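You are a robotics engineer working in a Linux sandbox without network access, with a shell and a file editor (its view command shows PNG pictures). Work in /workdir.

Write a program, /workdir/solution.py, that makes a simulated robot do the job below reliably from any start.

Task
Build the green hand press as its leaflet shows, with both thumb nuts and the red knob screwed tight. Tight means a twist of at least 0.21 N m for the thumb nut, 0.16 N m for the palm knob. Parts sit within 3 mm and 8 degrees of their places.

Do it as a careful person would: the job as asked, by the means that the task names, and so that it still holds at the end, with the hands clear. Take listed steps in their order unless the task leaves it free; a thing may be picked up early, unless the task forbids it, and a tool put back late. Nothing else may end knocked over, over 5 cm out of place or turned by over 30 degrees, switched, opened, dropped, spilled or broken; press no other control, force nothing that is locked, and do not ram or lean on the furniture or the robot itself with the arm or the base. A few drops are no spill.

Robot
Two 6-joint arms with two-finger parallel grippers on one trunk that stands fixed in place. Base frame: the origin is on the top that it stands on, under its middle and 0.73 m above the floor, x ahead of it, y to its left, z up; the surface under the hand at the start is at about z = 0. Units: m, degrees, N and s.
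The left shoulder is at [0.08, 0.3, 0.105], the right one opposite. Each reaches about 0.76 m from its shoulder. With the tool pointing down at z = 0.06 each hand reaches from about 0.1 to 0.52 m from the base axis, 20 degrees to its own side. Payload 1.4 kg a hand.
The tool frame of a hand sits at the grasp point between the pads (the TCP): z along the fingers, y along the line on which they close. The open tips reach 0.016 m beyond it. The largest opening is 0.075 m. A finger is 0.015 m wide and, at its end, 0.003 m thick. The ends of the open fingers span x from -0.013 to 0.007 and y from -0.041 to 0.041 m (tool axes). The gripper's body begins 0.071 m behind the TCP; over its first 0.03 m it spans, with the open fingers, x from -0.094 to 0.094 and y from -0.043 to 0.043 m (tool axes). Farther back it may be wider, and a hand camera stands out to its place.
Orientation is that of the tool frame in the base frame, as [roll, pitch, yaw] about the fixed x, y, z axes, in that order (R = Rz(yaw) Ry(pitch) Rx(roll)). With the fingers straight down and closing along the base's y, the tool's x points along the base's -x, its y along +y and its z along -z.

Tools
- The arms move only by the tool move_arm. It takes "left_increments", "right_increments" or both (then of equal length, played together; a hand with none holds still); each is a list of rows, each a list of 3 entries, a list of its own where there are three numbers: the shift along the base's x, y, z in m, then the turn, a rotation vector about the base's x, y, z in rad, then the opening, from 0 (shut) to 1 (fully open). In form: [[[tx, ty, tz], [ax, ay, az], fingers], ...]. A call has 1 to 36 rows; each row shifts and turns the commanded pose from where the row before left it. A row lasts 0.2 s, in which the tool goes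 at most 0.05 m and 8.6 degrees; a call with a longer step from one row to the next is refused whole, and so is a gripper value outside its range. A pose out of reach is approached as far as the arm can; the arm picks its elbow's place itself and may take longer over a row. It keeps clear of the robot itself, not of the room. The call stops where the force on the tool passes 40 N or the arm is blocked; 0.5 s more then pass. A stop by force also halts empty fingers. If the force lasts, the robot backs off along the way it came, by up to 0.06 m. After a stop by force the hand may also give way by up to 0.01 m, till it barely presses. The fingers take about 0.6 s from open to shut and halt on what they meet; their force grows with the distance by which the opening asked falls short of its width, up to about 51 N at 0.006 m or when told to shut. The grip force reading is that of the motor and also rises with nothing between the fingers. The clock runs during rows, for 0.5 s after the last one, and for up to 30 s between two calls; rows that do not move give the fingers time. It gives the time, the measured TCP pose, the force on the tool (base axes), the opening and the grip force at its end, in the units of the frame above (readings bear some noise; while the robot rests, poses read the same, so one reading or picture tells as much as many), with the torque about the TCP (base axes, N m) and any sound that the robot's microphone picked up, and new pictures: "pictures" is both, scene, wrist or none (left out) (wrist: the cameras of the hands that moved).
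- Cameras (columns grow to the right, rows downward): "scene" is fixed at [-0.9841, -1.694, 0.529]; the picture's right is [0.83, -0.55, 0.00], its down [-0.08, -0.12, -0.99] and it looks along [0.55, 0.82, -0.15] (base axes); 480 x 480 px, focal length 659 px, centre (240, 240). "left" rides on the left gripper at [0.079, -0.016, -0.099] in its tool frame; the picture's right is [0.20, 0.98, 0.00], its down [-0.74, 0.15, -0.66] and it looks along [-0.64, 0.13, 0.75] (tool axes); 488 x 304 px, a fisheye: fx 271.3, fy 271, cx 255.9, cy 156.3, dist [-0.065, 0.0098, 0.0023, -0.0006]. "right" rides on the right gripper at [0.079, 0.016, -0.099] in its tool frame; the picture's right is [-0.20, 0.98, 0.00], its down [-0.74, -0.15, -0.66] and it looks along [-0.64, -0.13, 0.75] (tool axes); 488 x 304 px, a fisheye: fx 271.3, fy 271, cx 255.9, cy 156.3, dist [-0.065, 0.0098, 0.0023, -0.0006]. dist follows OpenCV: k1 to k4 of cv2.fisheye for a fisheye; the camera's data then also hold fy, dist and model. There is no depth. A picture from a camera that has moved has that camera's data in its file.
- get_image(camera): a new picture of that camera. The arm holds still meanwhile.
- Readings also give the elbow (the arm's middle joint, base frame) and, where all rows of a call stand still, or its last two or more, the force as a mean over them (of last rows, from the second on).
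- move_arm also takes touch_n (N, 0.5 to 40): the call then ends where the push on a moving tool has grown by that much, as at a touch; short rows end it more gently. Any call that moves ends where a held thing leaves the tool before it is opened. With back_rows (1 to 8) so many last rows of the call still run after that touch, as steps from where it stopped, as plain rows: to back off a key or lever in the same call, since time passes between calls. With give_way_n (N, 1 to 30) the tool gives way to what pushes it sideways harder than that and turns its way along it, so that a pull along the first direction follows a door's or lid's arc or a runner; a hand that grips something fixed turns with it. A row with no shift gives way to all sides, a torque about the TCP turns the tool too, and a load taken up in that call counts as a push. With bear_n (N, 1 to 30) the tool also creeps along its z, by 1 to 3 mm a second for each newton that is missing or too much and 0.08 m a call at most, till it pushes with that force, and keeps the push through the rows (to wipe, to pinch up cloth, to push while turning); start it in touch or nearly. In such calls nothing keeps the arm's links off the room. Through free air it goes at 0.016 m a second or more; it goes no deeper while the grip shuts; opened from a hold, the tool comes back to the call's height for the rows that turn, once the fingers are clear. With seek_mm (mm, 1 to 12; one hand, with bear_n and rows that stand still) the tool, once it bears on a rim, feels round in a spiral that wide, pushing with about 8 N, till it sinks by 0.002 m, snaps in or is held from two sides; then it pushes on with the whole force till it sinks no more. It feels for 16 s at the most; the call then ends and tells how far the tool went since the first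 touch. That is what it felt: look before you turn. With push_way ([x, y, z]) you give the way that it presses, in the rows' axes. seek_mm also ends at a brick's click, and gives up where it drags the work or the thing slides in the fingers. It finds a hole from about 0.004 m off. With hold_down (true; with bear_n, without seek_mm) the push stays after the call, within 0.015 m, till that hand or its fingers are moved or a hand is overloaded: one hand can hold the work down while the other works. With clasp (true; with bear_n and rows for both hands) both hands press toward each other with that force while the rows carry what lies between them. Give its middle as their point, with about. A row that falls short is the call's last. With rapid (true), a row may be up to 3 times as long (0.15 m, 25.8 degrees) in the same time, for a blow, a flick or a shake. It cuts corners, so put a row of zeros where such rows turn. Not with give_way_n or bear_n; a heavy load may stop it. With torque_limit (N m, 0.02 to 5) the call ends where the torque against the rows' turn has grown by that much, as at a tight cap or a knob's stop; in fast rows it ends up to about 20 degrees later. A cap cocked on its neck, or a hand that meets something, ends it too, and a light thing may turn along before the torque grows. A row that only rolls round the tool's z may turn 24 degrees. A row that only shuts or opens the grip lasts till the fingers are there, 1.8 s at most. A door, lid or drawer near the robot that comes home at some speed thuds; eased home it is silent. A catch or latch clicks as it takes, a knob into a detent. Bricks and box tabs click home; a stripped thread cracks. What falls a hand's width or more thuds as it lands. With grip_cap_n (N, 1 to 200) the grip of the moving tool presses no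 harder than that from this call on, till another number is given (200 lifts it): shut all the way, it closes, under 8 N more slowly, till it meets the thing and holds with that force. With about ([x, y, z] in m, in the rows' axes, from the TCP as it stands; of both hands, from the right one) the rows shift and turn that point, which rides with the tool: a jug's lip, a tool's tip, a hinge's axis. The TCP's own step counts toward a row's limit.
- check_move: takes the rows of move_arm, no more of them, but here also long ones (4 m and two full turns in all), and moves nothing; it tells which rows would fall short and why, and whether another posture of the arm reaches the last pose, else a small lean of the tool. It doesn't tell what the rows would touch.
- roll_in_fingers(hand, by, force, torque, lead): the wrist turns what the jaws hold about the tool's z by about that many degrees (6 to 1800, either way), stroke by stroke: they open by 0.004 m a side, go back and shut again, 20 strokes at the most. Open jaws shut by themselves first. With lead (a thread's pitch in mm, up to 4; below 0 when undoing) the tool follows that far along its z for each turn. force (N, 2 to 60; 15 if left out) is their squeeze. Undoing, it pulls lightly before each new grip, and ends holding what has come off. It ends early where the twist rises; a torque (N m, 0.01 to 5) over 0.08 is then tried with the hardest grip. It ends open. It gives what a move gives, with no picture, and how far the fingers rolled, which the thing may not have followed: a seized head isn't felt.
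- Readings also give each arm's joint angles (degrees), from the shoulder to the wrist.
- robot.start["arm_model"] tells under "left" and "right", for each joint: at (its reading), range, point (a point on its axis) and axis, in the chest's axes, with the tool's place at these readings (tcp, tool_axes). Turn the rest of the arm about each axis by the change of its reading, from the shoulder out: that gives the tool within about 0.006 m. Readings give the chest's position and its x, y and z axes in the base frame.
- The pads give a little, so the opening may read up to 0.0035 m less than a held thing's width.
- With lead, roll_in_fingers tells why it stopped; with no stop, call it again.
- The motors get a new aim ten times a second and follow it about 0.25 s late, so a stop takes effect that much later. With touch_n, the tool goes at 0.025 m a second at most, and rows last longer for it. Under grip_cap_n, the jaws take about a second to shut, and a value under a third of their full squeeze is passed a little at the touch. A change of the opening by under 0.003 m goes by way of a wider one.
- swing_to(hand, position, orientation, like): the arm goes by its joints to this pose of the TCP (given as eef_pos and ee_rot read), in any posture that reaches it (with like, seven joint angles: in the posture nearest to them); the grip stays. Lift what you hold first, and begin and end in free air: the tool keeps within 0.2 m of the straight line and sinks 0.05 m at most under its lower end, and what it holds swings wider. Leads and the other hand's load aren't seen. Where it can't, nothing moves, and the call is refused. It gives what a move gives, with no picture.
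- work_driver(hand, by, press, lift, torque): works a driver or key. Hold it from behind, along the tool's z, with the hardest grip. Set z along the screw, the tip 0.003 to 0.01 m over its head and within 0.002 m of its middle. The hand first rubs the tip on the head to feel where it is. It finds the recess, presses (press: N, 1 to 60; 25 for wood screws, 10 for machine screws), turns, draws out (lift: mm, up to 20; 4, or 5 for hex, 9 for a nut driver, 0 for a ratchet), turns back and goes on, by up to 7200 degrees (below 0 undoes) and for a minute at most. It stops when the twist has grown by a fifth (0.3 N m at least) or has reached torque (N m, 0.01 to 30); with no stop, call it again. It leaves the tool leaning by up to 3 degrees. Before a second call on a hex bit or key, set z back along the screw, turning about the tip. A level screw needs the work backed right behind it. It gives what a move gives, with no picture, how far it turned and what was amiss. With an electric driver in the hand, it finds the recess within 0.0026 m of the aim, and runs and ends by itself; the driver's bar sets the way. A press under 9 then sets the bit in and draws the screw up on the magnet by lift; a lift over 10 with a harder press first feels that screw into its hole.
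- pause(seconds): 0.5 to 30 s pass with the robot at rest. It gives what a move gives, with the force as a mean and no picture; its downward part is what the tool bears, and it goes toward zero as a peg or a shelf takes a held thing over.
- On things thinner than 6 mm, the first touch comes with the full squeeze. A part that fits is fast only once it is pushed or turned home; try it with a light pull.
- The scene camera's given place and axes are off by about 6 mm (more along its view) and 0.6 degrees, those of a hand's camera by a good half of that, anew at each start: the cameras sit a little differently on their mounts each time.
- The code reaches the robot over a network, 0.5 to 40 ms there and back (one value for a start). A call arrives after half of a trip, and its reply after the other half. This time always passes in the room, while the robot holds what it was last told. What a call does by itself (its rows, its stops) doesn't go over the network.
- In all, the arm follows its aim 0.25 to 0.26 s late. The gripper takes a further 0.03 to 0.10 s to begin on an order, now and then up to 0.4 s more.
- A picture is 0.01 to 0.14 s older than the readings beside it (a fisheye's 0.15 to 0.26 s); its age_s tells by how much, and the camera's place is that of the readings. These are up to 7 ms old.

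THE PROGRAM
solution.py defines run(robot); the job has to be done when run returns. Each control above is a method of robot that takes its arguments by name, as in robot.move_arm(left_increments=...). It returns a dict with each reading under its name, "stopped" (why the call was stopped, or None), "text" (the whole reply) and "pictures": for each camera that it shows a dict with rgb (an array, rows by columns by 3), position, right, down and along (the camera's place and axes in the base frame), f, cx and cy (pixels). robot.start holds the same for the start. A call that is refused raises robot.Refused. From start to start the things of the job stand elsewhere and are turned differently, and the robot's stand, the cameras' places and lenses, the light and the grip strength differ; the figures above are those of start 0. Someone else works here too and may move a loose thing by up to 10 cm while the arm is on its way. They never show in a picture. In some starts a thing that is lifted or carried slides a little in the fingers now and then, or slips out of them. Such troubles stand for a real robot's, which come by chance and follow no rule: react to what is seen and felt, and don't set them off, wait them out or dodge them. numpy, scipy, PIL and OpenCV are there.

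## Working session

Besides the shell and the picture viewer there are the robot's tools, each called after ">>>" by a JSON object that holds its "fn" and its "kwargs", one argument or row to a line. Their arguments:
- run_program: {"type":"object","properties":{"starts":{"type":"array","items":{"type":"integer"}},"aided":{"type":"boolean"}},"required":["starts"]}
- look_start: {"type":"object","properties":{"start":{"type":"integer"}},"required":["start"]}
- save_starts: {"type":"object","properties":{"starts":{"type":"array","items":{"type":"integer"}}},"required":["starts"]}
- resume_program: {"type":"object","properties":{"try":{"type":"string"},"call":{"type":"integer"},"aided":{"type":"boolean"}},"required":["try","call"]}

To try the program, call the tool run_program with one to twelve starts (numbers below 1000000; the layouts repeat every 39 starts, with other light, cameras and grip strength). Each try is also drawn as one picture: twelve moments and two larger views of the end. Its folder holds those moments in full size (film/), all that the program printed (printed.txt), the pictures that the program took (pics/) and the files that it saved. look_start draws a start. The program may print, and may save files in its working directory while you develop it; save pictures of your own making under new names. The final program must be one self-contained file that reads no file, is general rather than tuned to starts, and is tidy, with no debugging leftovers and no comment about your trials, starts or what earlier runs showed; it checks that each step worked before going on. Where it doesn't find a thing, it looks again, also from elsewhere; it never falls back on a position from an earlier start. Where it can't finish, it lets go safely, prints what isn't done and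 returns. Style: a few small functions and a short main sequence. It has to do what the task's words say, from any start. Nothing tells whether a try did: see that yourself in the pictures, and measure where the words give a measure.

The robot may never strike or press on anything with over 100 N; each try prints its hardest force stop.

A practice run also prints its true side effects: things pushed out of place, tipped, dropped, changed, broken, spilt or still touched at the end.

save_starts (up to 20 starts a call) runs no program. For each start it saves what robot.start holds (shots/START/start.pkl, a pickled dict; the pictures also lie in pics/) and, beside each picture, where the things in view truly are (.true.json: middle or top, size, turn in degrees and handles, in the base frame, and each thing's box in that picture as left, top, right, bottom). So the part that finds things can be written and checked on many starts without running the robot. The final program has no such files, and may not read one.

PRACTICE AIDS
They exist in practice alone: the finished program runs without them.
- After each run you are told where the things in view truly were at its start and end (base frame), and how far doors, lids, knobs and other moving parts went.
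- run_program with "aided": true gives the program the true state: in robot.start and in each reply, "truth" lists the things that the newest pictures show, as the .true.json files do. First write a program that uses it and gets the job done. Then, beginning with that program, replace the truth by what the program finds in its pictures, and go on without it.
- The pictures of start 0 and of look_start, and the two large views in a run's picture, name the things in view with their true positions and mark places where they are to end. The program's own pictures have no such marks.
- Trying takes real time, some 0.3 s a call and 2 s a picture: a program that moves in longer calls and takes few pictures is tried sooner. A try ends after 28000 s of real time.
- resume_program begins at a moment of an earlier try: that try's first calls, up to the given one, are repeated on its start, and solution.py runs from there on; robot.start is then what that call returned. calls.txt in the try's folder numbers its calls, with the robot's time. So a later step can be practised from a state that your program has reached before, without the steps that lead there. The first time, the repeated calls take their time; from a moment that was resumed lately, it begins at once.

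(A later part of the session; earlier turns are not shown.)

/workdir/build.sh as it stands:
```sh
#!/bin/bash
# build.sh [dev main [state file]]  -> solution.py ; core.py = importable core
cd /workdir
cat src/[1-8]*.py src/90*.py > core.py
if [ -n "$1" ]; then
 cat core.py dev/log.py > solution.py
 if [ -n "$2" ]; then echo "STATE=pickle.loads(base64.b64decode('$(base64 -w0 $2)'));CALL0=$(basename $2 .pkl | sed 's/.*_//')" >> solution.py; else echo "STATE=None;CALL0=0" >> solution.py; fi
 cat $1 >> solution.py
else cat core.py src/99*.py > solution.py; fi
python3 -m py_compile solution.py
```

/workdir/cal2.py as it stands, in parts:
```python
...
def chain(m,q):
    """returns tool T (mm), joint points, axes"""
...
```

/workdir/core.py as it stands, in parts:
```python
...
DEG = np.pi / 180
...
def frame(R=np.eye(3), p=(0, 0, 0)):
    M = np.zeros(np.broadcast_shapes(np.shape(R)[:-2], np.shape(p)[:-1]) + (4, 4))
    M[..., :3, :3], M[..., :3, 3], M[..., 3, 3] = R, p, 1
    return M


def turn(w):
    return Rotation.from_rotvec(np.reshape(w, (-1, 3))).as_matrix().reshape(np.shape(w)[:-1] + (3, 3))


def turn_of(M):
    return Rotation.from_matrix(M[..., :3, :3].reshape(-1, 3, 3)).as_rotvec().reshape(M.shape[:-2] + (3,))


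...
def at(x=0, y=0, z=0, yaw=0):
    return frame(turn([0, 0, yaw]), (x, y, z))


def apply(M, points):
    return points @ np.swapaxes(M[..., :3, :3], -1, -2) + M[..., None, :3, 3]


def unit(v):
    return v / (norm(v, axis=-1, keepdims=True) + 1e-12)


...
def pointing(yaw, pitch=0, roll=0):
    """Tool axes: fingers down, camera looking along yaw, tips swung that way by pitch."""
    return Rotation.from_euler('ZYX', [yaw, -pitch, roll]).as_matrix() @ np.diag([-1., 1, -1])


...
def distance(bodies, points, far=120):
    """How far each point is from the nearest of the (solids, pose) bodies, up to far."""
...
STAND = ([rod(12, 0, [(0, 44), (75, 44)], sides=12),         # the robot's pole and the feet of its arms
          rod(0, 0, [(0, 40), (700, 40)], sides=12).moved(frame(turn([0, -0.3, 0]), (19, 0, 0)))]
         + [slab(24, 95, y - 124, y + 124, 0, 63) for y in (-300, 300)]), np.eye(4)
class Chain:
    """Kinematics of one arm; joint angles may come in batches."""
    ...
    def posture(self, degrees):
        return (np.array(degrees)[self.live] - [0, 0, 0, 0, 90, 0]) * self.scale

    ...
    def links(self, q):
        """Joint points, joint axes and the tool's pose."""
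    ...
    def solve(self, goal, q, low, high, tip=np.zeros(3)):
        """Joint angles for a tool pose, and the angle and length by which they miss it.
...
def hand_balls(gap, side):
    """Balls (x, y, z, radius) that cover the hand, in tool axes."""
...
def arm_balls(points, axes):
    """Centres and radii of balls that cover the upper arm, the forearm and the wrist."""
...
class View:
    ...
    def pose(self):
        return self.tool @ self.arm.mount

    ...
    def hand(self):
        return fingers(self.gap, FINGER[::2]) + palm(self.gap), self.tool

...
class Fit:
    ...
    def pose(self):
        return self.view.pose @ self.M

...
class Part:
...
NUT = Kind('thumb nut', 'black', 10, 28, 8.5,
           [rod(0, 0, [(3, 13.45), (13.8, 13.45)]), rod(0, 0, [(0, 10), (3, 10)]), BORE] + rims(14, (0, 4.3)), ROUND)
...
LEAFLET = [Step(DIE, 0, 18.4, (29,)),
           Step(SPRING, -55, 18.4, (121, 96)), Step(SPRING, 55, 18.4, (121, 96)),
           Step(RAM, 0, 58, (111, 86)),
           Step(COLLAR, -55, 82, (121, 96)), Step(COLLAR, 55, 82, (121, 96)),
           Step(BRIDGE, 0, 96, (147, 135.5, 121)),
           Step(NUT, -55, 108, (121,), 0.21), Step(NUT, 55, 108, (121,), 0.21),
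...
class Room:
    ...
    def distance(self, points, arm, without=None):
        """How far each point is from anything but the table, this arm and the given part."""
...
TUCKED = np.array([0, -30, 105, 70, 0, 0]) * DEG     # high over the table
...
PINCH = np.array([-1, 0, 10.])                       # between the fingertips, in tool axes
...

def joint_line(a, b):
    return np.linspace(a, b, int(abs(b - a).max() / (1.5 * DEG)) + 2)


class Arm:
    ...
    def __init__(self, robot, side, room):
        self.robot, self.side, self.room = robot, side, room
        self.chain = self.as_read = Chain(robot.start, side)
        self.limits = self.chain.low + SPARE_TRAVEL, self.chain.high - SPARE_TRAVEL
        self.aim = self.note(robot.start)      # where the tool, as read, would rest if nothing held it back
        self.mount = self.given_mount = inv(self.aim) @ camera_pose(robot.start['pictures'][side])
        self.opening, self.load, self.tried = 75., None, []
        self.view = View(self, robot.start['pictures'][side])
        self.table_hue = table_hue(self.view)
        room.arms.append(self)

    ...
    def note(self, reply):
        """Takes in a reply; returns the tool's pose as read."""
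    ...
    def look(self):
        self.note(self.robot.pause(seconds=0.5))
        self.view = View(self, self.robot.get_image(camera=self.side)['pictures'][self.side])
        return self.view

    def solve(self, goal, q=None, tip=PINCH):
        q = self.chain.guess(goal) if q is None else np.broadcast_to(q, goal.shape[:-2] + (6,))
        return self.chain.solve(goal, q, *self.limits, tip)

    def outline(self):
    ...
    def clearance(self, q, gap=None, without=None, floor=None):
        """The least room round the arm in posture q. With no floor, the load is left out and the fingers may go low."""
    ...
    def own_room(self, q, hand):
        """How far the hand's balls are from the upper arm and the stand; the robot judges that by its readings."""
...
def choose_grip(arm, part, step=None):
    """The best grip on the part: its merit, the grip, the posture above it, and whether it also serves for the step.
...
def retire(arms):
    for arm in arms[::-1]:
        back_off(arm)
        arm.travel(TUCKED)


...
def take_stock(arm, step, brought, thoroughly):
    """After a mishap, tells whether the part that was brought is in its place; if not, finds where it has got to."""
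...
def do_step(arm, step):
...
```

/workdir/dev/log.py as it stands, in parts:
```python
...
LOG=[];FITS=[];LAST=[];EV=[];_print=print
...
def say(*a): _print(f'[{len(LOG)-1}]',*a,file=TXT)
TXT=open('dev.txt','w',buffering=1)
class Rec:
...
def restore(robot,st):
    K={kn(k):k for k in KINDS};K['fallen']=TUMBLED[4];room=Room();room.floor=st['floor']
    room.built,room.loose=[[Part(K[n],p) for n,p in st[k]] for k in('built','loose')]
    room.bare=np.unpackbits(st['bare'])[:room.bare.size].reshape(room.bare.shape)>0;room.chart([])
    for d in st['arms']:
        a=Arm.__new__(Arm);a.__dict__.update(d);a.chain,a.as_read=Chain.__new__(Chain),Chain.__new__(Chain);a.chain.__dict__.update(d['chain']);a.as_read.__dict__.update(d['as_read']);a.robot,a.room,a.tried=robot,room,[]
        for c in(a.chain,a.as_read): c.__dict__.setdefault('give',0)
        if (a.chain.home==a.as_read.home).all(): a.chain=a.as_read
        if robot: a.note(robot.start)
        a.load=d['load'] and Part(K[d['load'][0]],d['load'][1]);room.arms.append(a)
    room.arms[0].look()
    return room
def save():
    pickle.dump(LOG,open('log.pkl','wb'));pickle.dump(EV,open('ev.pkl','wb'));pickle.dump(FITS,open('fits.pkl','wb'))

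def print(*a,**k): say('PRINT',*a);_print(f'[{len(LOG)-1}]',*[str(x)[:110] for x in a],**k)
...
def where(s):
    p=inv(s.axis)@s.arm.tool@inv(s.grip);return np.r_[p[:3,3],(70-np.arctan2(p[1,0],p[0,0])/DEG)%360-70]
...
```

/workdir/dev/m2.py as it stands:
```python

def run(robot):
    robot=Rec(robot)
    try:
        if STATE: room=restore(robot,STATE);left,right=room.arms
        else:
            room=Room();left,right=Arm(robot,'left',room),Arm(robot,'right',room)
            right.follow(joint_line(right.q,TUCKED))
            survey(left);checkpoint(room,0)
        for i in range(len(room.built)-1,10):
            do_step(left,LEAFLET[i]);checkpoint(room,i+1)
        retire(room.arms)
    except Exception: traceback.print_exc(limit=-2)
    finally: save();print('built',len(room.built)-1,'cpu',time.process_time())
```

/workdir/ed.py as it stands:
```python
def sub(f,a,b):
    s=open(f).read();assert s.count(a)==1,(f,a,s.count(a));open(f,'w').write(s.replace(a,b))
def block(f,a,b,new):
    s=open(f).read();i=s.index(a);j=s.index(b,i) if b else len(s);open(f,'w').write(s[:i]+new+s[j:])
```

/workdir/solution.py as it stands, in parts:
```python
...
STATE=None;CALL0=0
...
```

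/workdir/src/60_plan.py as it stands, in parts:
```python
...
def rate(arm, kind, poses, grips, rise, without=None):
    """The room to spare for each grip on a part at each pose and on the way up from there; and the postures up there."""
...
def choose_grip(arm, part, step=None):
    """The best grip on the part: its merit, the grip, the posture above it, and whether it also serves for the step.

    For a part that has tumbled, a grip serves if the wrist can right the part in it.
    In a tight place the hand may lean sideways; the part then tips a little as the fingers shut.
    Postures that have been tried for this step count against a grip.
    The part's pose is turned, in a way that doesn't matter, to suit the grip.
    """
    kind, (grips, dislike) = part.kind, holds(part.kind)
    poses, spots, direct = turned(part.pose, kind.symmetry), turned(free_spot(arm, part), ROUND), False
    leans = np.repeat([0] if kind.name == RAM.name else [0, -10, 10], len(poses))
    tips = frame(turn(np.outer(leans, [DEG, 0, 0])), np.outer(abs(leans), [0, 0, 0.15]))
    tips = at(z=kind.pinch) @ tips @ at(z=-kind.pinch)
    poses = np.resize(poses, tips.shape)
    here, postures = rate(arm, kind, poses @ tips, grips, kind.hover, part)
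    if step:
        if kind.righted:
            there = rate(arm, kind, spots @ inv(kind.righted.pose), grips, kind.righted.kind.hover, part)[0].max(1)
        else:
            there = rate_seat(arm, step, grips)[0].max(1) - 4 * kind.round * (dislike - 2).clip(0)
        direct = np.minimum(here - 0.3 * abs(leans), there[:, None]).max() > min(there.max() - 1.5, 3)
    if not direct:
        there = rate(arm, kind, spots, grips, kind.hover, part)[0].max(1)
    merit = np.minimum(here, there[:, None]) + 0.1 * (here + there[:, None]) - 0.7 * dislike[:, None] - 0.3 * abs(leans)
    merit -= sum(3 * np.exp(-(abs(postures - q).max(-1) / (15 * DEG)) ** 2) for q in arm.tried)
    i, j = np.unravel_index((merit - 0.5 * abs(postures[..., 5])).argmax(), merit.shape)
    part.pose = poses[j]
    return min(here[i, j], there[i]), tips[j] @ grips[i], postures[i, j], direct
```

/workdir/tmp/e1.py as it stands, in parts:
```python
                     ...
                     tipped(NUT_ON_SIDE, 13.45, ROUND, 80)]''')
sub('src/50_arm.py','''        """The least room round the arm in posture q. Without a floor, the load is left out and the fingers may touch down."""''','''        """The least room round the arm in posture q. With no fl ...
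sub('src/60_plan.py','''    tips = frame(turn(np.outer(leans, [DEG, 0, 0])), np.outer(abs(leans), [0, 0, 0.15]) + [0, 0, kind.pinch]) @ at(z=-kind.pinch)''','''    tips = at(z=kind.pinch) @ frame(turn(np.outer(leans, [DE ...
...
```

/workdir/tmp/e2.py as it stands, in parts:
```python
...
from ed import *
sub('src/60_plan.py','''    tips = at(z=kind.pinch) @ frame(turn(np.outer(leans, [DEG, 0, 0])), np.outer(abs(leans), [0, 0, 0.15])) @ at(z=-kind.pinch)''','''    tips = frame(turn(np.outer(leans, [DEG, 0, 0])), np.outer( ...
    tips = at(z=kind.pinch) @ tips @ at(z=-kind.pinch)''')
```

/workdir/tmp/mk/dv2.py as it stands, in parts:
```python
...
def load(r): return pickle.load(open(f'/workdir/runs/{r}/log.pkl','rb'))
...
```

```bash
cd /workdir; export OMP_NUM_THREADS=1; cat > tmp/p3.py <<'EOF'
import pickle,sys,numpy as np
sys.path.insert(0,'.')
from core import *
np.set_printoptions(precision=1,suppress=True,linewidth=200)
L=pickle.load(open(f'runs/{sys.argv[1]}/log.pkl','rb'));st=L[0]['o'];ch=Chain(st,'left')
def rd(o): return frame(Rotation.from_euler('xyz',o['left_ee_rot'],degrees=True).as_matrix(),np.multiply(o['left_eef_pos'],1000))
C=rd(st);print('start',C[:3,3],st['right_eef_pos'])
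sel=eval(sys.argv[2])
for i,l in enumerate(L):
    if l['call']!='move_arm' or 'left_increments' not in l['k']: continue
    o=l['o']
    for s,w,g in l['k']['left_increments']:
        C=frame(turn(np.array(w))@C[:3,:3],C[:3,3]+np.multiply(s,1000))
    R=rd(o);q=ch.posture(o['left_joint angles']);qc=ch.solve(C,q,ch.low-1,ch.high+1)[0]
    stop=o['stopped'] or any('out of reach' in k for k in o)
    if i in sel or (stop and i<max(sel)): print(i,'R-C',(R-C)[:3,3],turn_of(R@inv(C))/DEG,'q',q/DEG,'q-qc',(q-qc)/DEG,'STOP' if stop else '')
    if stop: C=R
EOF
python3 tmp/p3.py 040_start152 "list(range(0,70,3))+list(range(70,345,14))+list(range(345,376))"
```

```text
start [399.5 297.  118.3] [0.3989, -0.2971, 0.1308]
3 R-C [-1.1 -2.6  0.5] [-0.2  0.6 -0.2] q [-0.9  3.5 87.7 67.5  0.   0.7] q-qc [-0.3  0.5 -0.7  0.9 -0.2  0.2] 
6 R-C [-1.2 -2.8  0.5] [-0.2  0.7 -0.2] q [-0.9  3.5 87.7 67.5  0.   0.7] q-qc [-0.3  0.5 -0.7  0.9 -0.2  0.2] 
9 R-C [-1.1 -2.3  0.5] [-0.1  0.6 -0.1] q [-0.9  3.5 87.6 67.5  0.2  0.8] q-qc [-0.3  0.5 -0.8  0.9 -0.   0.3] 
12 R-C [-1.5 -1.3 -0.7] [-0.2  0.5 -0.1] q [-0.8  3.2 88.3 67.1  0.1  0.7] q-qc [-0.2  0.2 -0.1  0.5 -0.1  0.2] 
18 R-C [-3.2  1.3 -1. ] [-0.4  0.7  0.5] q [-33.7  -3.9 101.   58.2  25.9 -60.8] q-qc [ 0.2 -0.2 -0.1  0.9 -0.5  0.8] 
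30 R-C [-1.9 -0.2  0.2] [-0.6  0.6 -0.1] q [-51.2   0.1 111.9  44.1  54.3 -48.3] q-qc [-0.1 -0.4 -0.3  0.9 -0.8  0.5] 
33 R-C [0. 1. 1.] [ 0.6 -0.5 -0. ] q [-51.3  -3.9 111.3  47.1  47.9 -48.8] q-qc [-0.1 -0.   0.3 -0.3  0.7 -0.3] 
42 R-C [-1.8 -2.7 -2.1] [-1.1  0.   1.4] q [-16.4   0.1  90.1  68.8   3.7 -91.1] q-qc [-0.3 -0.2  0.5 -0.5 -0.4  2. ] 
48 R-C [ 0.7  2.  -2.1] [ 0.5 -0.9 -0.3] q [-52.3  -7.6 116.2  59.6 -36.1  77.8] q-qc [-0.1 -0.2  0.   0.2  0.9 -0.5] 
51 R-C [-1.1 -2.2  0.1] [-0.6  0.6  0.3] q [-54.2 -10.3 110.3  65.1 -28.3  76.7] q-qc [-0.1 -0.   0.4 -0.8 -0.8  0.7] 
57 R-C [ 1.4  3.4 -1.6] [ 0.8 -0.6 -0.4] q [-11.4   0.   90.4  67.6 -11.8  49.4] q-qc [ 0.2 -0.1  0.2 -0.4  0.6 -0.9] 
60 R-C [ 1.   1.5 -1.6] [ 0.4 -0.1  0.8] q [ -12.3   -9.2  115.7   76.7  -23.6 -104. ] q-qc [ 0.1  0.1  0.3 -0.5  0.4  0.7] 
66 R-C [-1.6  0.8  1.7] [-0.1  0.1  0.2] q [ -12.7   -6.6  129.8   61.   -23.6 -107.3] q-qc [ 0.2 -0.4 -0.1  0.6 -0.2 -0. ] 
69 R-C [-3.   0.8  0.9] [-0.1  0.4  0.3] q [ -12.8   -4.2  132.9   55.8  -23.5 -107.3] q-qc [ 0.1 -0.4  0.1  0.7 -0.1  0.1] 
70 R-C [-3.1  0.8  1. ] [-0.   0.3  0.2] q [ -12.9   -4.4  133.    55.7  -23.5 -107.2] q-qc [ 0.  -0.6  0.2  0.6 -0.1  0.2] 
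116 R-C [ 6.7 -2.9 -0.1] [-0.3 -2.3  0.4] q [-25.4  21.1  70.3  86.6  -2.3  34.5] q-qc [-0.3 -0.4  0.2 -2.1  0.7  0.6] STOP
119 R-C [1.  0.2 0.7] [ 0.2 -1.2 -0.1] q [-25.4  20.3  70.9  86.7  -2.3  34.6] q-qc [-0.2 -0.7  0.6 -0.9  0.6  0. ] STOP
122 R-C [-0.6  2.7  1. ] [ 0.3 -1.1  0.3] q [-25.1  19.7  71.6  86.7  -2.3  34.7] q-qc [ 0.  -1.2  1.3 -0.9  0.7  0.2] STOP
126 R-C [-2.1  1.7  0.1] [-0.4 -0.5  0.4] q [-25.1  21.6  72.2  86.6  -2.9  35.2] q-qc [ 0.1 -1.3  1.7 -1.  -0.1  0.3] 
140 R-C [-6.2  1.1  3.9] [0.4 1.3 0.7] q [-25.5  22.6  76.3  82.2  -2.7  35. ] q-qc [-0.  -0.1 -0.5  1.9 -0.3  0.8] 
168 R-C [-4.1 -0.8  4.8] [ 0.6 -0.2  0.9] q [-17.1  15.   78.   86.9   2.9 -24.6] q-qc [-0.6 -0.5 -0.4  1.   0.6  1.4] 
170 R-C [-4.7  1.2  4.8] [ 0.5 -0.9  1. ] q [-16.9  14.3  79.   87.    2.9 -24.8] q-qc [-0.3 -1.6  0.9 -0.   0.7  1.3] STOP
238 R-C [ 0.3  1.2 -0.6] [-0.1 -0.3  0. ] q [-16.8  14.2  76.5  86.9   0.3  45.5] q-qc [ 0.2 -0.3  0.4 -0.3 -0.  -0.1] 
252 R-C [-4.3  1.   0.3] [-0.4  0.7 -0. ] q [-9.7 32.3 87.7 57.   0.3 48.7] q-qc [ 0.2 -0.4  0.7  0.3 -0.6 -0.3] 
266 R-C [-3.   1.9 -0.5] [0.5 1.  0.2] q [-31.6  21.   77.2  78.8   1.    1.2] q-qc [ 0.1  0.4 -0.2  1.1 -0.1  0.2] 
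280 R-C [-4.2  2.6  0. ] [0.5 0.8 0.2] q [-31.7  17.3  88.1  68.2   1.1   1.2] q-qc [ 0.  -0.1  0.2  0.9 -0.   0.2] 
308 R-C [-2.5  1.6 -0.2] [0.2 0.8 0.3] q [-11.8  11.2  87.6  77.7   0.5   0.5] q-qc [ 0.2  0.1 -0.1  0.7  0.1  0.1] 
336 R-C [-1.9  0.6 -0.5] [-0.1  0.4  0.1] q [-11.9   7.8  96.5  69.    0.7   0.5] q-qc [ 0.1 -0.   0.2  0.3 -0.1 -0. ] 
345 R-C [-3.9  0.3  2.5] [-0.   0.9  0.1] q [-11.9   8.2 100.4  65.1   0.7   0.4] q-qc [ 0.  -0.  -0.5  1.4 -0.1  0.1] 
346 R-C [-3.7  0.2  0.3] [0.  1.1 0.1] q [-11.9   8.4 100.7  64.8   0.7   0.4] q-qc [ 0.   0.2 -0.2  1.1 -0.1  0.1] 
347 R-C [-2.2  0.4 -0. ] [ 0.1  0.3 -0. ] q [-12.    8.5  86.5  78.3   0.7   0.4] q-qc [-0.1 -0.2  0.3  0.2  0.1  0.1] 
350 R-C [-2.4  1.4 -0.2] [0.  0.4 0.3] q [-11.7   8.5  86.4  78.4   0.6   0.4] q-qc [ 0.2 -0.2  0.2  0.3  0.   0.1] 
351 R-C [-2.4  2.7 -1.5] [ 0.7  1.2 -0.3] q [-11.3   4.3  86.8  75.6   0.3   0.4] q-qc [ 0.2  0.6 -0.4  1.2  0.3 -0.5] 
352 R-C [ 10.4 -10.6   2. ] [-2.3 -2.3  0.5] q [-39.6  47.8  32.4  83.8   0.2 -16.1] q-qc [-0.1  1.1 -2.2 -2.  -0.1  0.7] 
353 R-C [ 14.5 -13.1   2.2] [-3.  -3.3  0.2] q [-39.5  51.3  29.5  83.    0.2 -16.5] q-qc [-0.   0.6 -1.5 -3.7 -0.2  0.2] 
357 R-C [ 13.5 -12.8  -1.8] [-2.9 -3.2  0. ] q [-39.5  59.1  30.   82.3   0.1 -16.5] q-qc [-0.1  0.   0.2 -4.4 -0.1  0.1] 
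360 R-C [ 12.8 -12.7  -0.7] [-2.8 -3.1 -0.6] q [-39.4  61.6  28.8  81.9   0.3 -14.2] q-qc [-0.2  0.4 -0.9 -3.6 -0.2 -0.3] 
361 R-C [ 2.8 -3.6 -4. ] [-0.4 -0.6 -0. ] q [-39.4  61.   32.1  82.6   0.6 -13.8] q-qc [-0.2  0.5 -0.2 -1.1  0.1  0.1] 
362 R-C [ 7.6 -7.1 -4.8] [-1.3 -1.8 -0. ] q [-39.5  60.8  32.2  82.8   0.8 -13.6] q-qc [-0.2  0.3  0.4 -2.8  0.1  0.1] 
363 R-C [ 13.1 -11.   -1.3] [-2.7 -3.5 -0. ] q [-39.4  60.1  32.2  82.8   0.7 -13.6] q-qc [-0.  -0.6  0.8 -4.6  0.1  0.1] 
364 R-C [12.5 -8.3 -2.1] [-2.6 -3.4  0.2] q [-39.3  59.7  34.3  83.2   0.8 -13.6] q-qc [ 0.1 -1.7  3.2 -5.8  0.2  0. ] STOP
365 R-C [-10.5   8.7   4.6] [ 2.1  2.5 -0. ] q [-39.5  59.8  37.4  83.4   0.8 -13.6] q-qc [ 0.   0.3 -1.2  4.2  0.  -0. ] 
366 R-C [-4.1  3.4  4.7] [ 0.8  0.9 -0. ] q [-39.6  61.8  33.9  82.8   0.8 -13.6] q-qc [-0.   0.  -1.1  2.2  0.  -0.1] 
367 R-C [-2.6  1.4  4.8] [0.3 0.7 0.1] q [-39.5  62.2  33.2  82.7   0.6 -13.5] q-qc [ 0.1  0.4 -1.8  2.1 -0.2  0. ] 
368 R-C [ -9.7  11.6 -37.7] [ -0.7   9.9 -16.8] q [-39.6  61.4  33.5  83.    0.6 -13.4] q-qc [  1.7  -1.2  11.5  -4.6  -8.6 -17.8] STOP
369 R-C [  6.1  -4.5 -11.4] [-1.  -1.1  0. ] q [-39.6  61.1  31.8  82.7   0.6 -13.4] q-qc [ 0.1 -0.9  4.3 -4.9 -0.   0. ] STOP
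371 R-C [-4.2  2.3 -6.5] [ 0.4  0.4 -0.1] q [-39.7  60.1  33.1  83.1   0.7 -13.5] q-qc [-0.1 -2.8  7.1 -3.7  0.1 -0. ] STOP
373 R-C [ -3.7   3.7 -10.4] [0.5 0.7 0. ] q [-39.7  57.9  34.9  83.4   0.6 -13.4] q-qc [ 0.  -2.8  7.8 -4.2 -0.1  0.1] STOP
375 R-C [  0.   -0.5 -10.8] [-0.1 -0.   0.1] q [-39.7  56.7  35.   83.6   0.6 -13.4] q-qc [-0.  -1.6  5.5 -4.  -0.1  0.1] STOP
```

```bash
cd /workdir; export OMP_NUM_THREADS=1; for r in 037_start90 037_start84 037_start97 040_start147 040_start154 037_start86 037_start87 037_start88; do echo $r; python3 tmp/p3.py $r "[2000]" | cut -d' ' -f1- | sed 's/R-C.* q \[/q [/; s/STOP//' | awk 'NR==1||NR%4==2' | cut -c1-120; done; python3 - <<'EOF'
import pickle,glob,collections,re
c=collections.Counter()
for d in glob.glob('runs/040_*')+glob.glob('runs/037_*'):
    L=pickle.load(open(d+'/log.pkl','rb'))
    for l in L:
        for k,v in l['o'].items():
            if 'out of reach' in k: c[(d[5:],re.sub(r'short by.*|row \d+','',v))]+=1
for k,v in sorted(c.items()): print(k,v)
EOF
```

```text
037_start90
start [400.  296.5 108.9] [0.3997, -0.2968, 0.1307]
110 q [-49.2  18.8  72.7  85.2   0.5 -29.9] q-qc [ 0.1 -1.2  1.2 -4.1  0.2  0.2] 
624 q [-25.1   2.7 100.3  72.6  -1.3   2.5] q-qc [  9.1  13.1 -12.6  -0.3   0.8 111.9] 
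710 q [-54.4  10.7  88.8  86.5  17.7 -53.7] q-qc [ 0.1 -1.1  1.8 -1.8  0.3  0.5] 
727 q [-54.6   9.7  89.1  86.6  18.6 -54.4] q-qc [ 0.2 -1.7  1.3 -1.   0.8  0.6] 
749 q [-55.1   9.9  89.2  86.6  18.6 -56.4] q-qc [-0.  -1.2  1.1 -1.   0.7 -0.1] 
766 q [-54.8   9.5  89.3  86.6  18.5 -57.6] q-qc [ 0.2 -1.6  1.  -1.   0.4  0.1] 
780 q [-55.3   9.7  89.7  86.7  18.6 -57.6] q-qc [-0.  -1.3  1.3 -0.9  0.4  0.1] 
797 q [-54.9   9.5  89.4  86.6  18.7 -58.2] q-qc [ 0.3 -1.4  1.  -1.   0.6 -0. ] 
811 q [-54.9   9.2  89.9  86.7  18.7 -58.2] q-qc [ 0.5 -1.6  1.4 -0.9  0.3 -0.1] 
833 q [-54.9   9.3  89.5  86.6  18.3 -58.6] q-qc [ 0.2 -1.4  0.9 -0.9  0.2 -0. ] 
854 q [-55.2  10.1  89.5  86.6  18.4 -58.6] q-qc [-0.  -0.3  1.  -1.   0.2 -0. ] 
868 q [-55.6  10.   89.9  86.6  19.2 -58.3] q-qc [-0.1 -0.3  1.4 -1.   0.7  0. ] 
883 q [-55.   10.   89.3  86.6  18.5 -58.2] q-qc [ 0.4 -0.9  0.8 -1.   0.2  0. ] 
900 q [-55.4   9.6  89.6  86.7  18.8 -58.4] q-qc [ 0.  -1.2  1.1 -0.8  0.5  0.1] 
917 q [-55.3   9.3  89.9  86.7  18.8 -58.4] q-qc [ 0.2 -1.8  1.3 -0.7  0.4  0.1] 
931 q [-55.1   9.4  89.9  86.6  18.4 -58.5] q-qc [ 0.1 -1.4  1.1 -0.8  0.3 -0.1] 
037_start84
start [399.5 296.4 120.6] [0.4, -0.2969, 0.1307]
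80 q [50.5  2.  96.  67.6  4.6 14.7] q-qc [ 19.   -3.2   5.7  -2.9 -10.9 -43.3] 
367 q [ 25.7  28.1  71.8  86.9   8.3 -39.9] q-qc [-0.3 -1.6  2.9 -1.4  1.2 -0.2] 
796 q [46.1 27.2 69.6 80.9  0.  48.6] q-qc [ 11.    9.4 -13.5   3.7  -0.3 159.9] 
037_start97
start [399.8 296.  118.4] [0.3996, -0.2966, 0.1305]
562 q [-25.6  16.6  83.8  76.4   0.8  50.1] q-qc [ 12.9   8.9 -11.5   2.    0.4 150.6] 
902 q [-20.6  14.9  80.2  81.9   1.5  14.9] q-qc [  9.4  11.9 -13.7   1.2   1.3 119.3] 
040_start147
start [399.6 296.7 130.2] [0.3995, -0.2971, 0.1306]
212 q [-25.5  15.   75.8  83.6   2.2  41.6] q-qc [ 0.   0.1 -0.   0.4 -0.4 -1.8] 
883 q [-31.6  22.8  69.6  87.9   0.6 -12.7] q-qc [  5.2  12.4 -16.4   4.5   0.3  91.2] 
040_start154
start [399.8 296.5 130.1] [0.3999, -0.297, 0.1306]
415 q [-20.3  21.1  76.3  87.3  -5.   56.8] q-qc [ 0.2 -0.8  0.6 -0.3 -0.2 -0.6] 
037_start86
start [399.5 296.4 130.1] [0.3992, -0.2963, 0.131]
305 q [-67.3  44.4  70.4  79.1  -5.3  15.8] q-qc [ 0.2  0.2 -1.7  1.6 -0.5  0.4] 
859 q [-20.   17.2  77.7  84.6   0.1  11.9] q-qc [  9.8  10.8 -13.2   2.1   0.9 113.6] 
037_start87
start [399.9 297.  130.4] [0.3998, -0.2966, 0.131]
196 q [ 13.8  -9.  142.9  10.8  -6.3 -19.6] q-qc [ 0.6 -0.3 -0.7  1.7 -1.7  0.2] 
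885 q [-28.5  11.3  77.7  87.3   8.1  98.6] q-qc [ 0.7  0.3 -1.3  0.5  0.4  6.2] 
037_start88
start [399.9 296.9 121.2] [0.3997, -0.2976, 0.1306]
102 q [-56.8  49.7  63.8  79.  -25.7  67.8] q-qc [ 0.4 -0.7 -2.3  3.7 -0.3  0.2] 
694 q [-2.1  6.4 97.5 78.6 -1.4 91.9] q-qc [-0.1 -0.7  1.1  0.8  0.2  9.1] 
('037_start84', ' (: joint 4 at its end (1 is at the shoulder); ') 4
('037_start86', ' (: joint 4 at its end (1 is at the shoulder); ') 1
('037_start87', ' (: joint 4 at its end (1 is at the shoulder); ') 1
('037_start88', " (: the arm can't take that pose from this posture; ") 1
('037_start90', ' (: joint 4 at its end (1 is at the shoulder); ') 60
('037_start97', ' (: joint 4 at its end (1 is at the shoulder); ') 1
('040_start147', " (: the arm can't take that pose from this posture; ") 1
('040_start152', ' (: joint 4 at its end (1 is at the shoulder); ') 16
('040_start154', ' (: joint 4 at its end (1 is at the shoulder); ') 1
```

```bash
cd /workdir; export OMP_NUM_THREADS=1; cat > tmp/p4.py <<'EOF'
import pickle,sys,numpy as np,glob,re
np.set_printoptions(precision=1,suppress=True,linewidth=200)
rows=[]
for d in sorted(glob.glob('runs/040_*')+glob.glob('runs/037_*')+glob.glob('runs/034_*')):
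    L=pickle.load(open(d+'/log.pkl','rb'))
    cal=[l for l in open(d+'/dev.txt') if '-> calibrate' in l]
    if not cal: continue
    cal=float(cal[0].split('[')[2].split(']')[0].split()[3])
    J=np.array([l['o']['left_joint angles'] for l in L if 'left_joint angles' in l['o']])
    rows.append((round(L[0]['o']['left_eef_pos'][2]*1000),cal,d[5:],[J[(J[:,3]>a)&(J[:,3]<=a+15),4].max(initial=0) for a in range(15,105,15)]))
for r in sorted(rows): print(*r[:3],np.array(r[3]))
EOF
python3 tmp/p4.py
```

```text
109 4.79 037_start90 [77.5 81.6 83.1 85.3 87.  86.7]
116 3.36 034_start80 [85.5 86.  86.7 87.4 87.1 83.9]
116 3.37 034_start52 [82.9 82.9 86.2 87.  87.  80.6]
117 3.1 034_start41 [74.2 85.4 86.8 87.4 87.2 80.9]
118 2.81 037_start97 [81.7 84.4 86.1 87.2 87.4 84. ]
118 2.84 040_start152 [83.  84.8 84.9 86.7 87.  75.1]
120 2.26 040_start143 [ 0.  85.8 86.8 86.8 87.6 83.9]
121 -1.35 037_start88 [ 0.  86.4 87.2 88.1 88.  83.7]
121 2.45 037_start84 [50.9 86.  87.3 87.3 87.5 83.6]
125 -2.55 040_start140 [77.8 68.4 87.5 87.6 87.5 87.5]
125 -0.0 034_start44 [87.8 84.4 87.8 87.8 87.6 82.9]
125 1.02 034_start40 [ 0.  87.4 87.4 87.7 87.5 83.4]
130 -2.82 040_start146 [87.1 88.3 76.2 87.6 87.7 86.5]
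130 -2.8 040_start148 [87.2 87.6 84.2 87.6 87.6 84.8]
130 -2.45 037_start93 [ 0.  86.9 88.1 88.6 88.  84.3]
130 -2.15 040_start154 [87.9 87.9 87.1 87.4 87.6 83.9]
130 -2.13 040_start139 [87.5 87.  87.1 87.5 87.6 86.8]
130 -1.97 034_start75 [82.8 79.3 87.8 88.3 88.2 84.7]
130 -1.66 040_start141 [ 0.  87.2 83.4 86.7 87.6 86.3]
130 -1.51 037_start81 [ 0.  74.9 79.5 83.2 82.8 83.7]
130 -1.2 034_start60 [82.1 76.7 87.8 87.1 87.7 84.2]
130 -0.91 040_start142 [86.4 86.2 86.6 86.4 87.6 87.6]
130 -0.33 037_start87 [ 0.  87.3 87.2 86.7 90.1 87.3]
130 0.47 037_start89 [87.5 87.1 86.5 87.5 87.6 82.8]
130 0.49 037_start85 [84.5 82.8 87.7 87.8 87.6 87.6]
130 0.67 040_start147 [87.3 86.  87.3 87.9 87.6 84. ]
130 0.7 037_start86 [ 0.  87.3 87.1 87.6 87.5 84. ]
130 0.84 037_start95 [ 0.   0.  72.3 87.8 87.7 84.7]
130 1.18 040_start151 [ 0.  80.8 74.7 87.1 87.5 84.8]
131 -0.3 040_start145 [ 0.   0.   0.  81.9 87.6 85.4]
133 -0.46 034_start66 [ 0.  87.3 86.3 87.6 87.5 86.1]
133 -0.26 037_start94 [ 0.  86.9 87.4 86.8 88.4 85.7]
```

```bash
cd /workdir; export OMP_NUM_THREADS=1; cat > tmp/e3.py <<'EOF'
import sys; sys.path.insert(0,'.')
from ed import *
f='src/50_arm.py'
sub(f,'''def joint_line(a, b):''','''def stretch(q):
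    """How far the elbow is stretched: about 1 for a straight arm, and nearly 0 for a folded one."""
    return ((100 - q[..., 2] / DEG) / 70).clip(0.1, 1.2)


def joint_line(a, b):''')
sub(f,'''        self.aim = self.note(robot.start)      # where''','''        self.wrist_short = 0    # how much sooner than its range says the wrist ends, with the arm stretched
        self.aim = self.note(robot.start)      # where''')
sub(f,'''        return self.chain.solve(goal, q, *self.limits, tip)
''','''        low, high = self.limits
        if self.wrist_short:
            q = self.chain.solve(goal, q, low, high, tip)[0]
            high = high - np.multiply.outer(stretch(q), [0, 0, 0, self.wrist_short, 0, 0])
        return self.chain.solve(goal, q, low, high, tip)
''')
sub(f,'''        if stop:
            self.aim = reached
''','''        if stop:
            self.aim = reached
        if 'joint 4 at its end' in reply['text']:
            more = (self.limits[1][3] - self.q[3]) / stretch(self.q) - self.wrist_short
            self.wrist_short = min(self.wrist_short + np.clip(more, 0.5 * DEG, 3 * DEG), 10 * DEG)
''')
sub('dev/log.py',"a.robot,a.room,a.tried=robot,room,[]","a.robot,a.room,a.tried=robot,room,[];a.wrist_short=0")
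EOF
python3 tmp/e3.py; ./build.sh dev/m2.py; ls runs/040_start148 runs/040_start152 | head -40; cat > tmp/p5.py <<'EOF'
import sys,pickle,glob
sys.path.insert(0,'.')
src=open('core.py').read()+open('dev/log.py').read().replace("TXT=open('dev.txt','w',buffering=1)","TXT=open('/dev/null','w')").replace("room.arms[0].look()","pass")
exec(src);print=_print
st=pickle.load(open(glob.glob('runs/040_start148/state_8_*')[0],'rb'))
LOG.append(dict(o=dict(clock=0)))
room=restore(None,st);left,right=room.arms;left.q=TUCKED.copy();left.load=None
room.loose=[p for p in room.loose if p.kind is not NUT]
part=Part(NUT,at(133,290));room.loose.append(part)
def parts(arm,q,gap):
    points,axes,tool=arm.chain.links(q);hand=hand_balls(gap,arm.side)
    centres,(limbs,radii)=apply(tool,hand[:,:3]),arm_balls(points,axes)
    r=arm.room.distance(np.concatenate([centres,limbs],-2),arm,part)-np.r_[hand[:,3],radii]
    low=centres[...,2]-hand[:,3]+15*(hand[:,2]>-30)
    wrist=distance([STAND],limbs[4:])-radii[4:];own=arm.own_room(q,hand)
    return f'room {r.min():.1f}@{r.argmin()} low {low.min():.1f} wrist {wrist.min():.1f} own {own.min():.1f}@{hand[own.argmin()]}'
for arm in (left,right):
    m,g,ab,d=choose_grip(arm,part)
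    print(arm.side,m,ab/DEG)
    for z in (0,15,30,44):
        q,lean,miss=arm.solve(at(z=z)@part.pose@g,ab);print('  ',z,q/DEG,round(lean/DEG,1),round(miss,1),parts(arm,q,40))
# free search of hand orientations for the left arm
best=[]
for yaw in range(-180,180,10):
  for pitch in range(-60,61,10):
    for roll in (-40,-30,-20,-10,0,10,20,30,40):
        R=pointing(yaw*DEG,pitch*DEG,roll*DEG);best.append((yaw,pitch,roll,frame(R,np.array([133,290,9])-R@PINCH)))
G=np.array([b[3] for b in best]);q,lean,miss=left.solve(G);ok=(lean<3*DEG)&(miss<1)
for gap in (40,0):
    c=np.where(ok,left.clearance(q,gap,part),-99)
    for i in np.argsort(-c)[:5]: print(gap,best[i][:3],round(c[i],1),q[i]/DEG,parts(left,q[i],gap))
EOF
python3 tmp/p5.py
```

```text
runs/040_start148:
calls.txt
dev.txt
ev.pkl
film
film.png
fits.pkl
log.pkl
pics
printed.txt
solution.py
state_0_53.pkl
state_1_91.pkl
state_2_137.pkl
state_3_186.pkl
state_4_231.pkl
state_5_274.pkl
state_6_325.pkl
state_7_436.pkl
state_8_549.pkl

runs/040_start152:
calls.txt
dev.txt
ev.pkl
film
film.png
fits.pkl
log.pkl
pics
printed.txt
solution.py
state_0_55.pkl
state_1_93.pkl
state_2_147.pkl
state_3_192.pkl
state_4_237.pkl
state_5_287.pkl
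state_6_349.pkl
left -9.774947085937988 [ -7.23  -6.88 134.22  78.52   4.59  18.11]
   0 [ -7.23  -1.43 140.62  66.71   4.59  18.11] 0.0 0.0 room -7.3@81 low 14.6 wrist 66.0 own -9.8@[  85.  -16. -105.   18.]
   15 [ -7.23  -3.6  138.57  70.91   4.59  18.11] 0.0 0.0 room -3.1@81 low 29.6 wrist 66.0 own -8.2@[  85.  -16. -105.   18.]
   30 [ -7.23  -5.47 136.34  75.     4.59  18.11] 0.0 0.0 room 12.0@81 low 44.6 wrist 66.0 own -6.1@[  85.  -16. -105.   18.]
   44 [ -7.23  -6.95 134.1   78.71   4.59  18.11] 0.0 0.0 room 26.0@81 low 58.6 wrist 66.0 own -9.4@[ 3. 24. -6.  4.]
right -6.153089816802854 [78.3  37.55 84.67  3.62 15.29 -1.36]
   0 [78.3  41.3  88.87 -4.33 15.29 -1.36] 0.0 0.0 room 1.7@81 low -6.2 wrist 66.0 own 1.8@[ -4.  32. -53.  12.]
   15 [78.3  39.86 87.62 -1.65 15.29 -1.36] 0.0 0.0 room 1.7@81 low 8.8 wrist 66.0 own 1.8@[ -4.  32. -53.  12.]
   30 [78.3  38.57 86.15  1.11 15.29 -1.36] 0.0 0.0 room 1.7@81 low 23.8 wrist 66.0 own 6.2@[ -1.   28.5 -32.    8.5]
   44 [78.3  37.5  84.59  3.75 15.29 -1.36] 0.0 0.0 room 1.7@81 low 37.8 wrist 66.0 own 10.4@[  2.   25.5 -18.    5.5]
40 (30, -30, 10) 5.7 [  5.57   9.02 137.18  69.14  -1.21  19.51] room 13.8@58 low 6.4 wrist 66.0 own 5.7@[  85.  -16. -105.   18.]
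40 (20, -10, 40) 4.6 [-28.32  11.83 136.    73.2   20.72  49.64] room 5.4@81 low 4.6 wrist 66.0 own 7.5@[ -1.   28.5 -32.    8.5]
40 (10, -10, 40) 4.6 [-34.48  10.46 137.46  71.97  23.03  46.34] room 21.3@81 low 4.6 wrist 66.0 own 8.1@[ -4.  32. -53.  12.]
40 (0, -10, 40) 4.6 [-40.71   8.75 139.27  70.59  25.23  43.01] room 32.4@81 low 4.6 wrist 66.0 own 7.8@[ -4.  32. -53.  12.]
40 (-40, -10, -40) 4.6 [  8.01  11.72 136.11  73.11 -17.97 -52.37] room 12.2@61 low 4.6 wrist 66.0 own 4.6@[ -1.  -28.5 -32.    8.5]
0 (10, -10, 40) 12.2 [-34.48  10.46 137.46  71.97  23.03  46.34] room 21.3@81 low 17.3 wrist 66.0 own 12.2@[ -6.  30. -76.  16.]
0 (-40, -10, -40) 11.8 [  8.01  11.72 136.11  73.11 -17.97 -52.37] room 12.2@61 low 17.3 wrist 66.0 own 11.8@[ -6. -30. -76.  16.]
0 (-110, -10, -40) 11.5 [-34.66  12.14 136.65  76.28  -0.41 -73.91] room 24.7@81 low 17.3 wrist 66.0 own 11.5@[ -6. -30. -76.  16.]
0 (80, -10, 40) 10.3 [  8.19  13.   135.48  76.43   5.68  68.25] room 27.4@81 low 17.3 wrist 66.0 own 10.3@[ -6.  30. -76.  16.]
0 (-110, 0, -40) 9.9 [-28.31   9.17 137.05  77.54  -3.81 -85.11] room 16.0@81 low 17.9 wrist 66.0 own 9.9@[-30. -30. -76.  16.]
```

```bash
cd /workdir; export OMP_NUM_THREADS=1; sed -i '/^for arm in (left,right)/,$d' tmp/p5.py; cat > tmp/p6.py <<'EOF'
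exec(open('tmp/p5.py').read())
O=[(y,p,r) for y in range(-180,180,10) for p in range(-55,56,5) for r in (-10,0,10)]
RR=np.array([pointing(y*DEG,p*DEG,r*DEG) for y,p,r in O]);P=np.array([o[1] for o in O])
for xy in [(133,290),(120,300),(115,340),(115,240),(150,300),(110,400),(110,180),(60,160),(70,440)]:
    part.pose=at(*xy);G=frame(RR,np.array([*xy,9.5])-RR@PINCH);q0,lean,miss=left.solve(G);ok=(lean<3*DEG)&(miss<1);G=G[ok];q0=q0[ok];out=[]
    rad=unit(np.array([xy[0]-60,xy[1]-300,0.]))
    for name,way,rise in [('up44',np.array([0,0,1.]),44),('up25',np.array([0,0,1.]),25),('tool44',-G[:,:3,2]/-G[:,2:3,2],44)]:
        c=np.full(len(G),99.);q=q0
        for h in np.linspace(0,rise,4):
            q,lean,miss=left.solve(frame(p=way*h)@G,q);c=np.min([c,left.clearance(q,40,part),12-lean/DEG-3*miss],axis=0)
        c2=np.where(P[ok]>=-35,c,-99);i=c.argmax();out.append(f'{name} {c2.max():.0f} / {c[i]:.0f} {np.array(O)[ok][i]}')
    print(xy,*out,sep='  ')
EOF
python3 tmp/p6.py
```

```text
(133, 290)  up44 -9 / -9 [ 20 -35  10]  up25 -2 / -2 [ 30 -35  10]  tool44 6 / 6 [ 30 -30  10]
(120, 300)  up44 -17 / -16 [ 20 -40  10]  up25 -10 / -10 [ 30 -35  10]  tool44 -2 / -2 [ 40 -35  10]
(115, 340)  up44 -14 / -13 [ 50 -40  10]  up25 -12 / -11 [ 50 -40  10]  tool44 -8 / -8 [ 60 -20  10]
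(115, 240)  up44 -2 / -2 [-20 -30  10]  up25 5 / 5 [-10 -30  10]  tool44 5 / 5 [-10 -20  10]
(150, 300)  up44 2 / 2 [ 30 -30  10]  up25 9 / 9 [ 30 -25  10]  tool44 12 / 12 [ 40 -25  10]
(110, 400)  up44 3 / 3 [  0 -25   0]  up25 3 / 3 [  0 -25   0]  tool44 3 / 3 [  0 -20   0]
(110, 180)  up44 12 / 12 [ 0  0 10]  up25 12 / 12 [ 0  0 10]  tool44 12 / 12 [ 0  0 10]
(60, 160)  up44 -1 / -1 [-90 -20 -10]  up25 -1 / -1 [-90 -20 -10]  tool44 -1 / -1 [-90 -20 -10]
(70, 440)  up44 -19 / -17 [-10 -45   0]  up25 -19 / -17 [-10 -45   0]  tool44 -19 / -17 [-10 -45   0]
```

```bash
cd /workdir; export OMP_NUM_THREADS=1; cat > tmp/e4.py <<'EOF'
import sys; sys.path.insert(0,'.')
from ed import *
f='src/60_plan.py'
sub(f,'''    here, postures = rate(arm, kind, poses @ tips, grips, kind.hover, part)
''','''    here, postures = rate(arm, kind, poses @ tips, grips, kind.hover, part)
    if here.max() < 0:
        here, postures = rate(arm, kind, poses @ tips, grips, kind.hover - 19, part)
''')
sub(f,'''    In a tight place the hand may lean sideways; the part then tips a little as the fingers shut.
''','''    In a tight place the hand comes in lower, and may lean sideways; the part then tips a little as the fingers shut.
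''')
EOF
python3 tmp/e4.py; cat > dev/m6.py <<'EOF'

def run(robot):
    robot=Rec(robot)
    try:
        room=restore(robot,STATE);left,right=room.arms;left.aim=left.note(robot.start);left.opening=left.gap
        take_stock(left,LEAFLET[8],True,False)
        do_step(left,LEAFLET[8])
        retire(room.arms)
    except Exception: traceback.print_exc(limit=-2)
    finally: save();print('built',len(room.built)-1,'cpu',time.process_time())
EOF
./build.sh dev/m6.py runs/040_start148/state_8_549.pkl; sed -n '565,570p' runs/040_start148/calls.txt | cut -c1-150
```

```text
565 979.7 s move_arm
566 980.8 s move_arm
567 981.8 s move_arm
568 984.1 s move_arm
569 989.1 s move_arm
570 990.2 s pause
```

>>> {"fn": "resume_program", "kwargs": {
  "try": "040_start148",
  "call": 566,
  "aided": true
}}

```text
start 148: the program ran to its end; ended at 1466 s after 248 calls; force stops 0; side effects: none; picture: runs/041_start148/film.png
truly, at the start (base frame, m): brass die middle [0.237, 0.171, 0.008], turned 75.0 degrees; press ram middle [0.448, 0.211, 0.045], turned 49.0 degrees; press bridge middle [0.387, -0.061, 0.006], turned -150.0 degrees; return spring middle [0.367, 0.094, 0.025], turned -142.0 degrees; stop collar middle [0.275, 0.063, 0.006], turned -35.0 degrees; return spring middle [0.228, 0.315, 0.025], turned 92.0 degrees; stop collar middle [0.381, 0.333, 0.006], turned -29.0 degrees; thumb nut middle [0.154, 0.234, 0.007], turned -47.0 degrees; thumb nut middle [0.216, 0.002, 0.007], turned -43.0 degrees; palm knob middle [0.285, 0.276, 0.015], turned 177.0 degrees; separator drum middle [0.455, -0.254, 0.031], turned -86.0 degrees; orange rotor middle [0.273, -0.262, 0.013], turned -70.0 degrees; rotor nut middle [0.243, -0.357, 0.007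], turned 90.0 degrees; catch cup middle [0.468, -0.482, 0.028], turned 90.0 degrees; hand press leaflet middle [0.63, 0.198, 0.133], turned -89.0 degrees; gate rest middle [0.238, -0.452, 0.007], turned 0.0 degrees
truly, at the end (base frame, m): brass die middle [0.348, 0.188, 0.026], turned 90.0 degrees; press ram middle [0.348, 0.188, 0.103], turned 90.0 degrees; press bridge middle [0.348, 0.187, 0.102], turned 90.0 degrees; return spring middle [0.347, 0.243, 0.043], turned 5.0 degrees; thumb nut middle [0.348, 0.243, 0.114], turned 83.0 degrees; thumb nut middle [0.348, 0.133, 0.114], turned -40.0 degrees; palm knob middle [0.285, 0.276, 0.015], turned 177.0 degrees; orange rotor middle [0.273, -0.262, 0.013], turned -70.0 degrees; rotor nut middle [0.243, -0.357, 0.007], turned 90.0 degrees; gate rest middle [0.238, -0.452, 0.007], turned 0.0 degrees; separator drum middle [0.455, -0.254, 0.031], turned -86.0 degrees; catch cup middle [0.468, -0.482, 0.028], turned 90.0 degrees; feed hopper middle [0.398, -0.587, 0.023], turned 90.0 degrees; hand press leaflet middle [0.63, 0.198, 0.133], turned -89.0 degrees; spring separator leaflet middle [0.632, -0.422, 0.133], turned -90.0 degrees
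[96] the thumb nut slipped out of the fingers
[248] built 9 cpu 69.990135752
```

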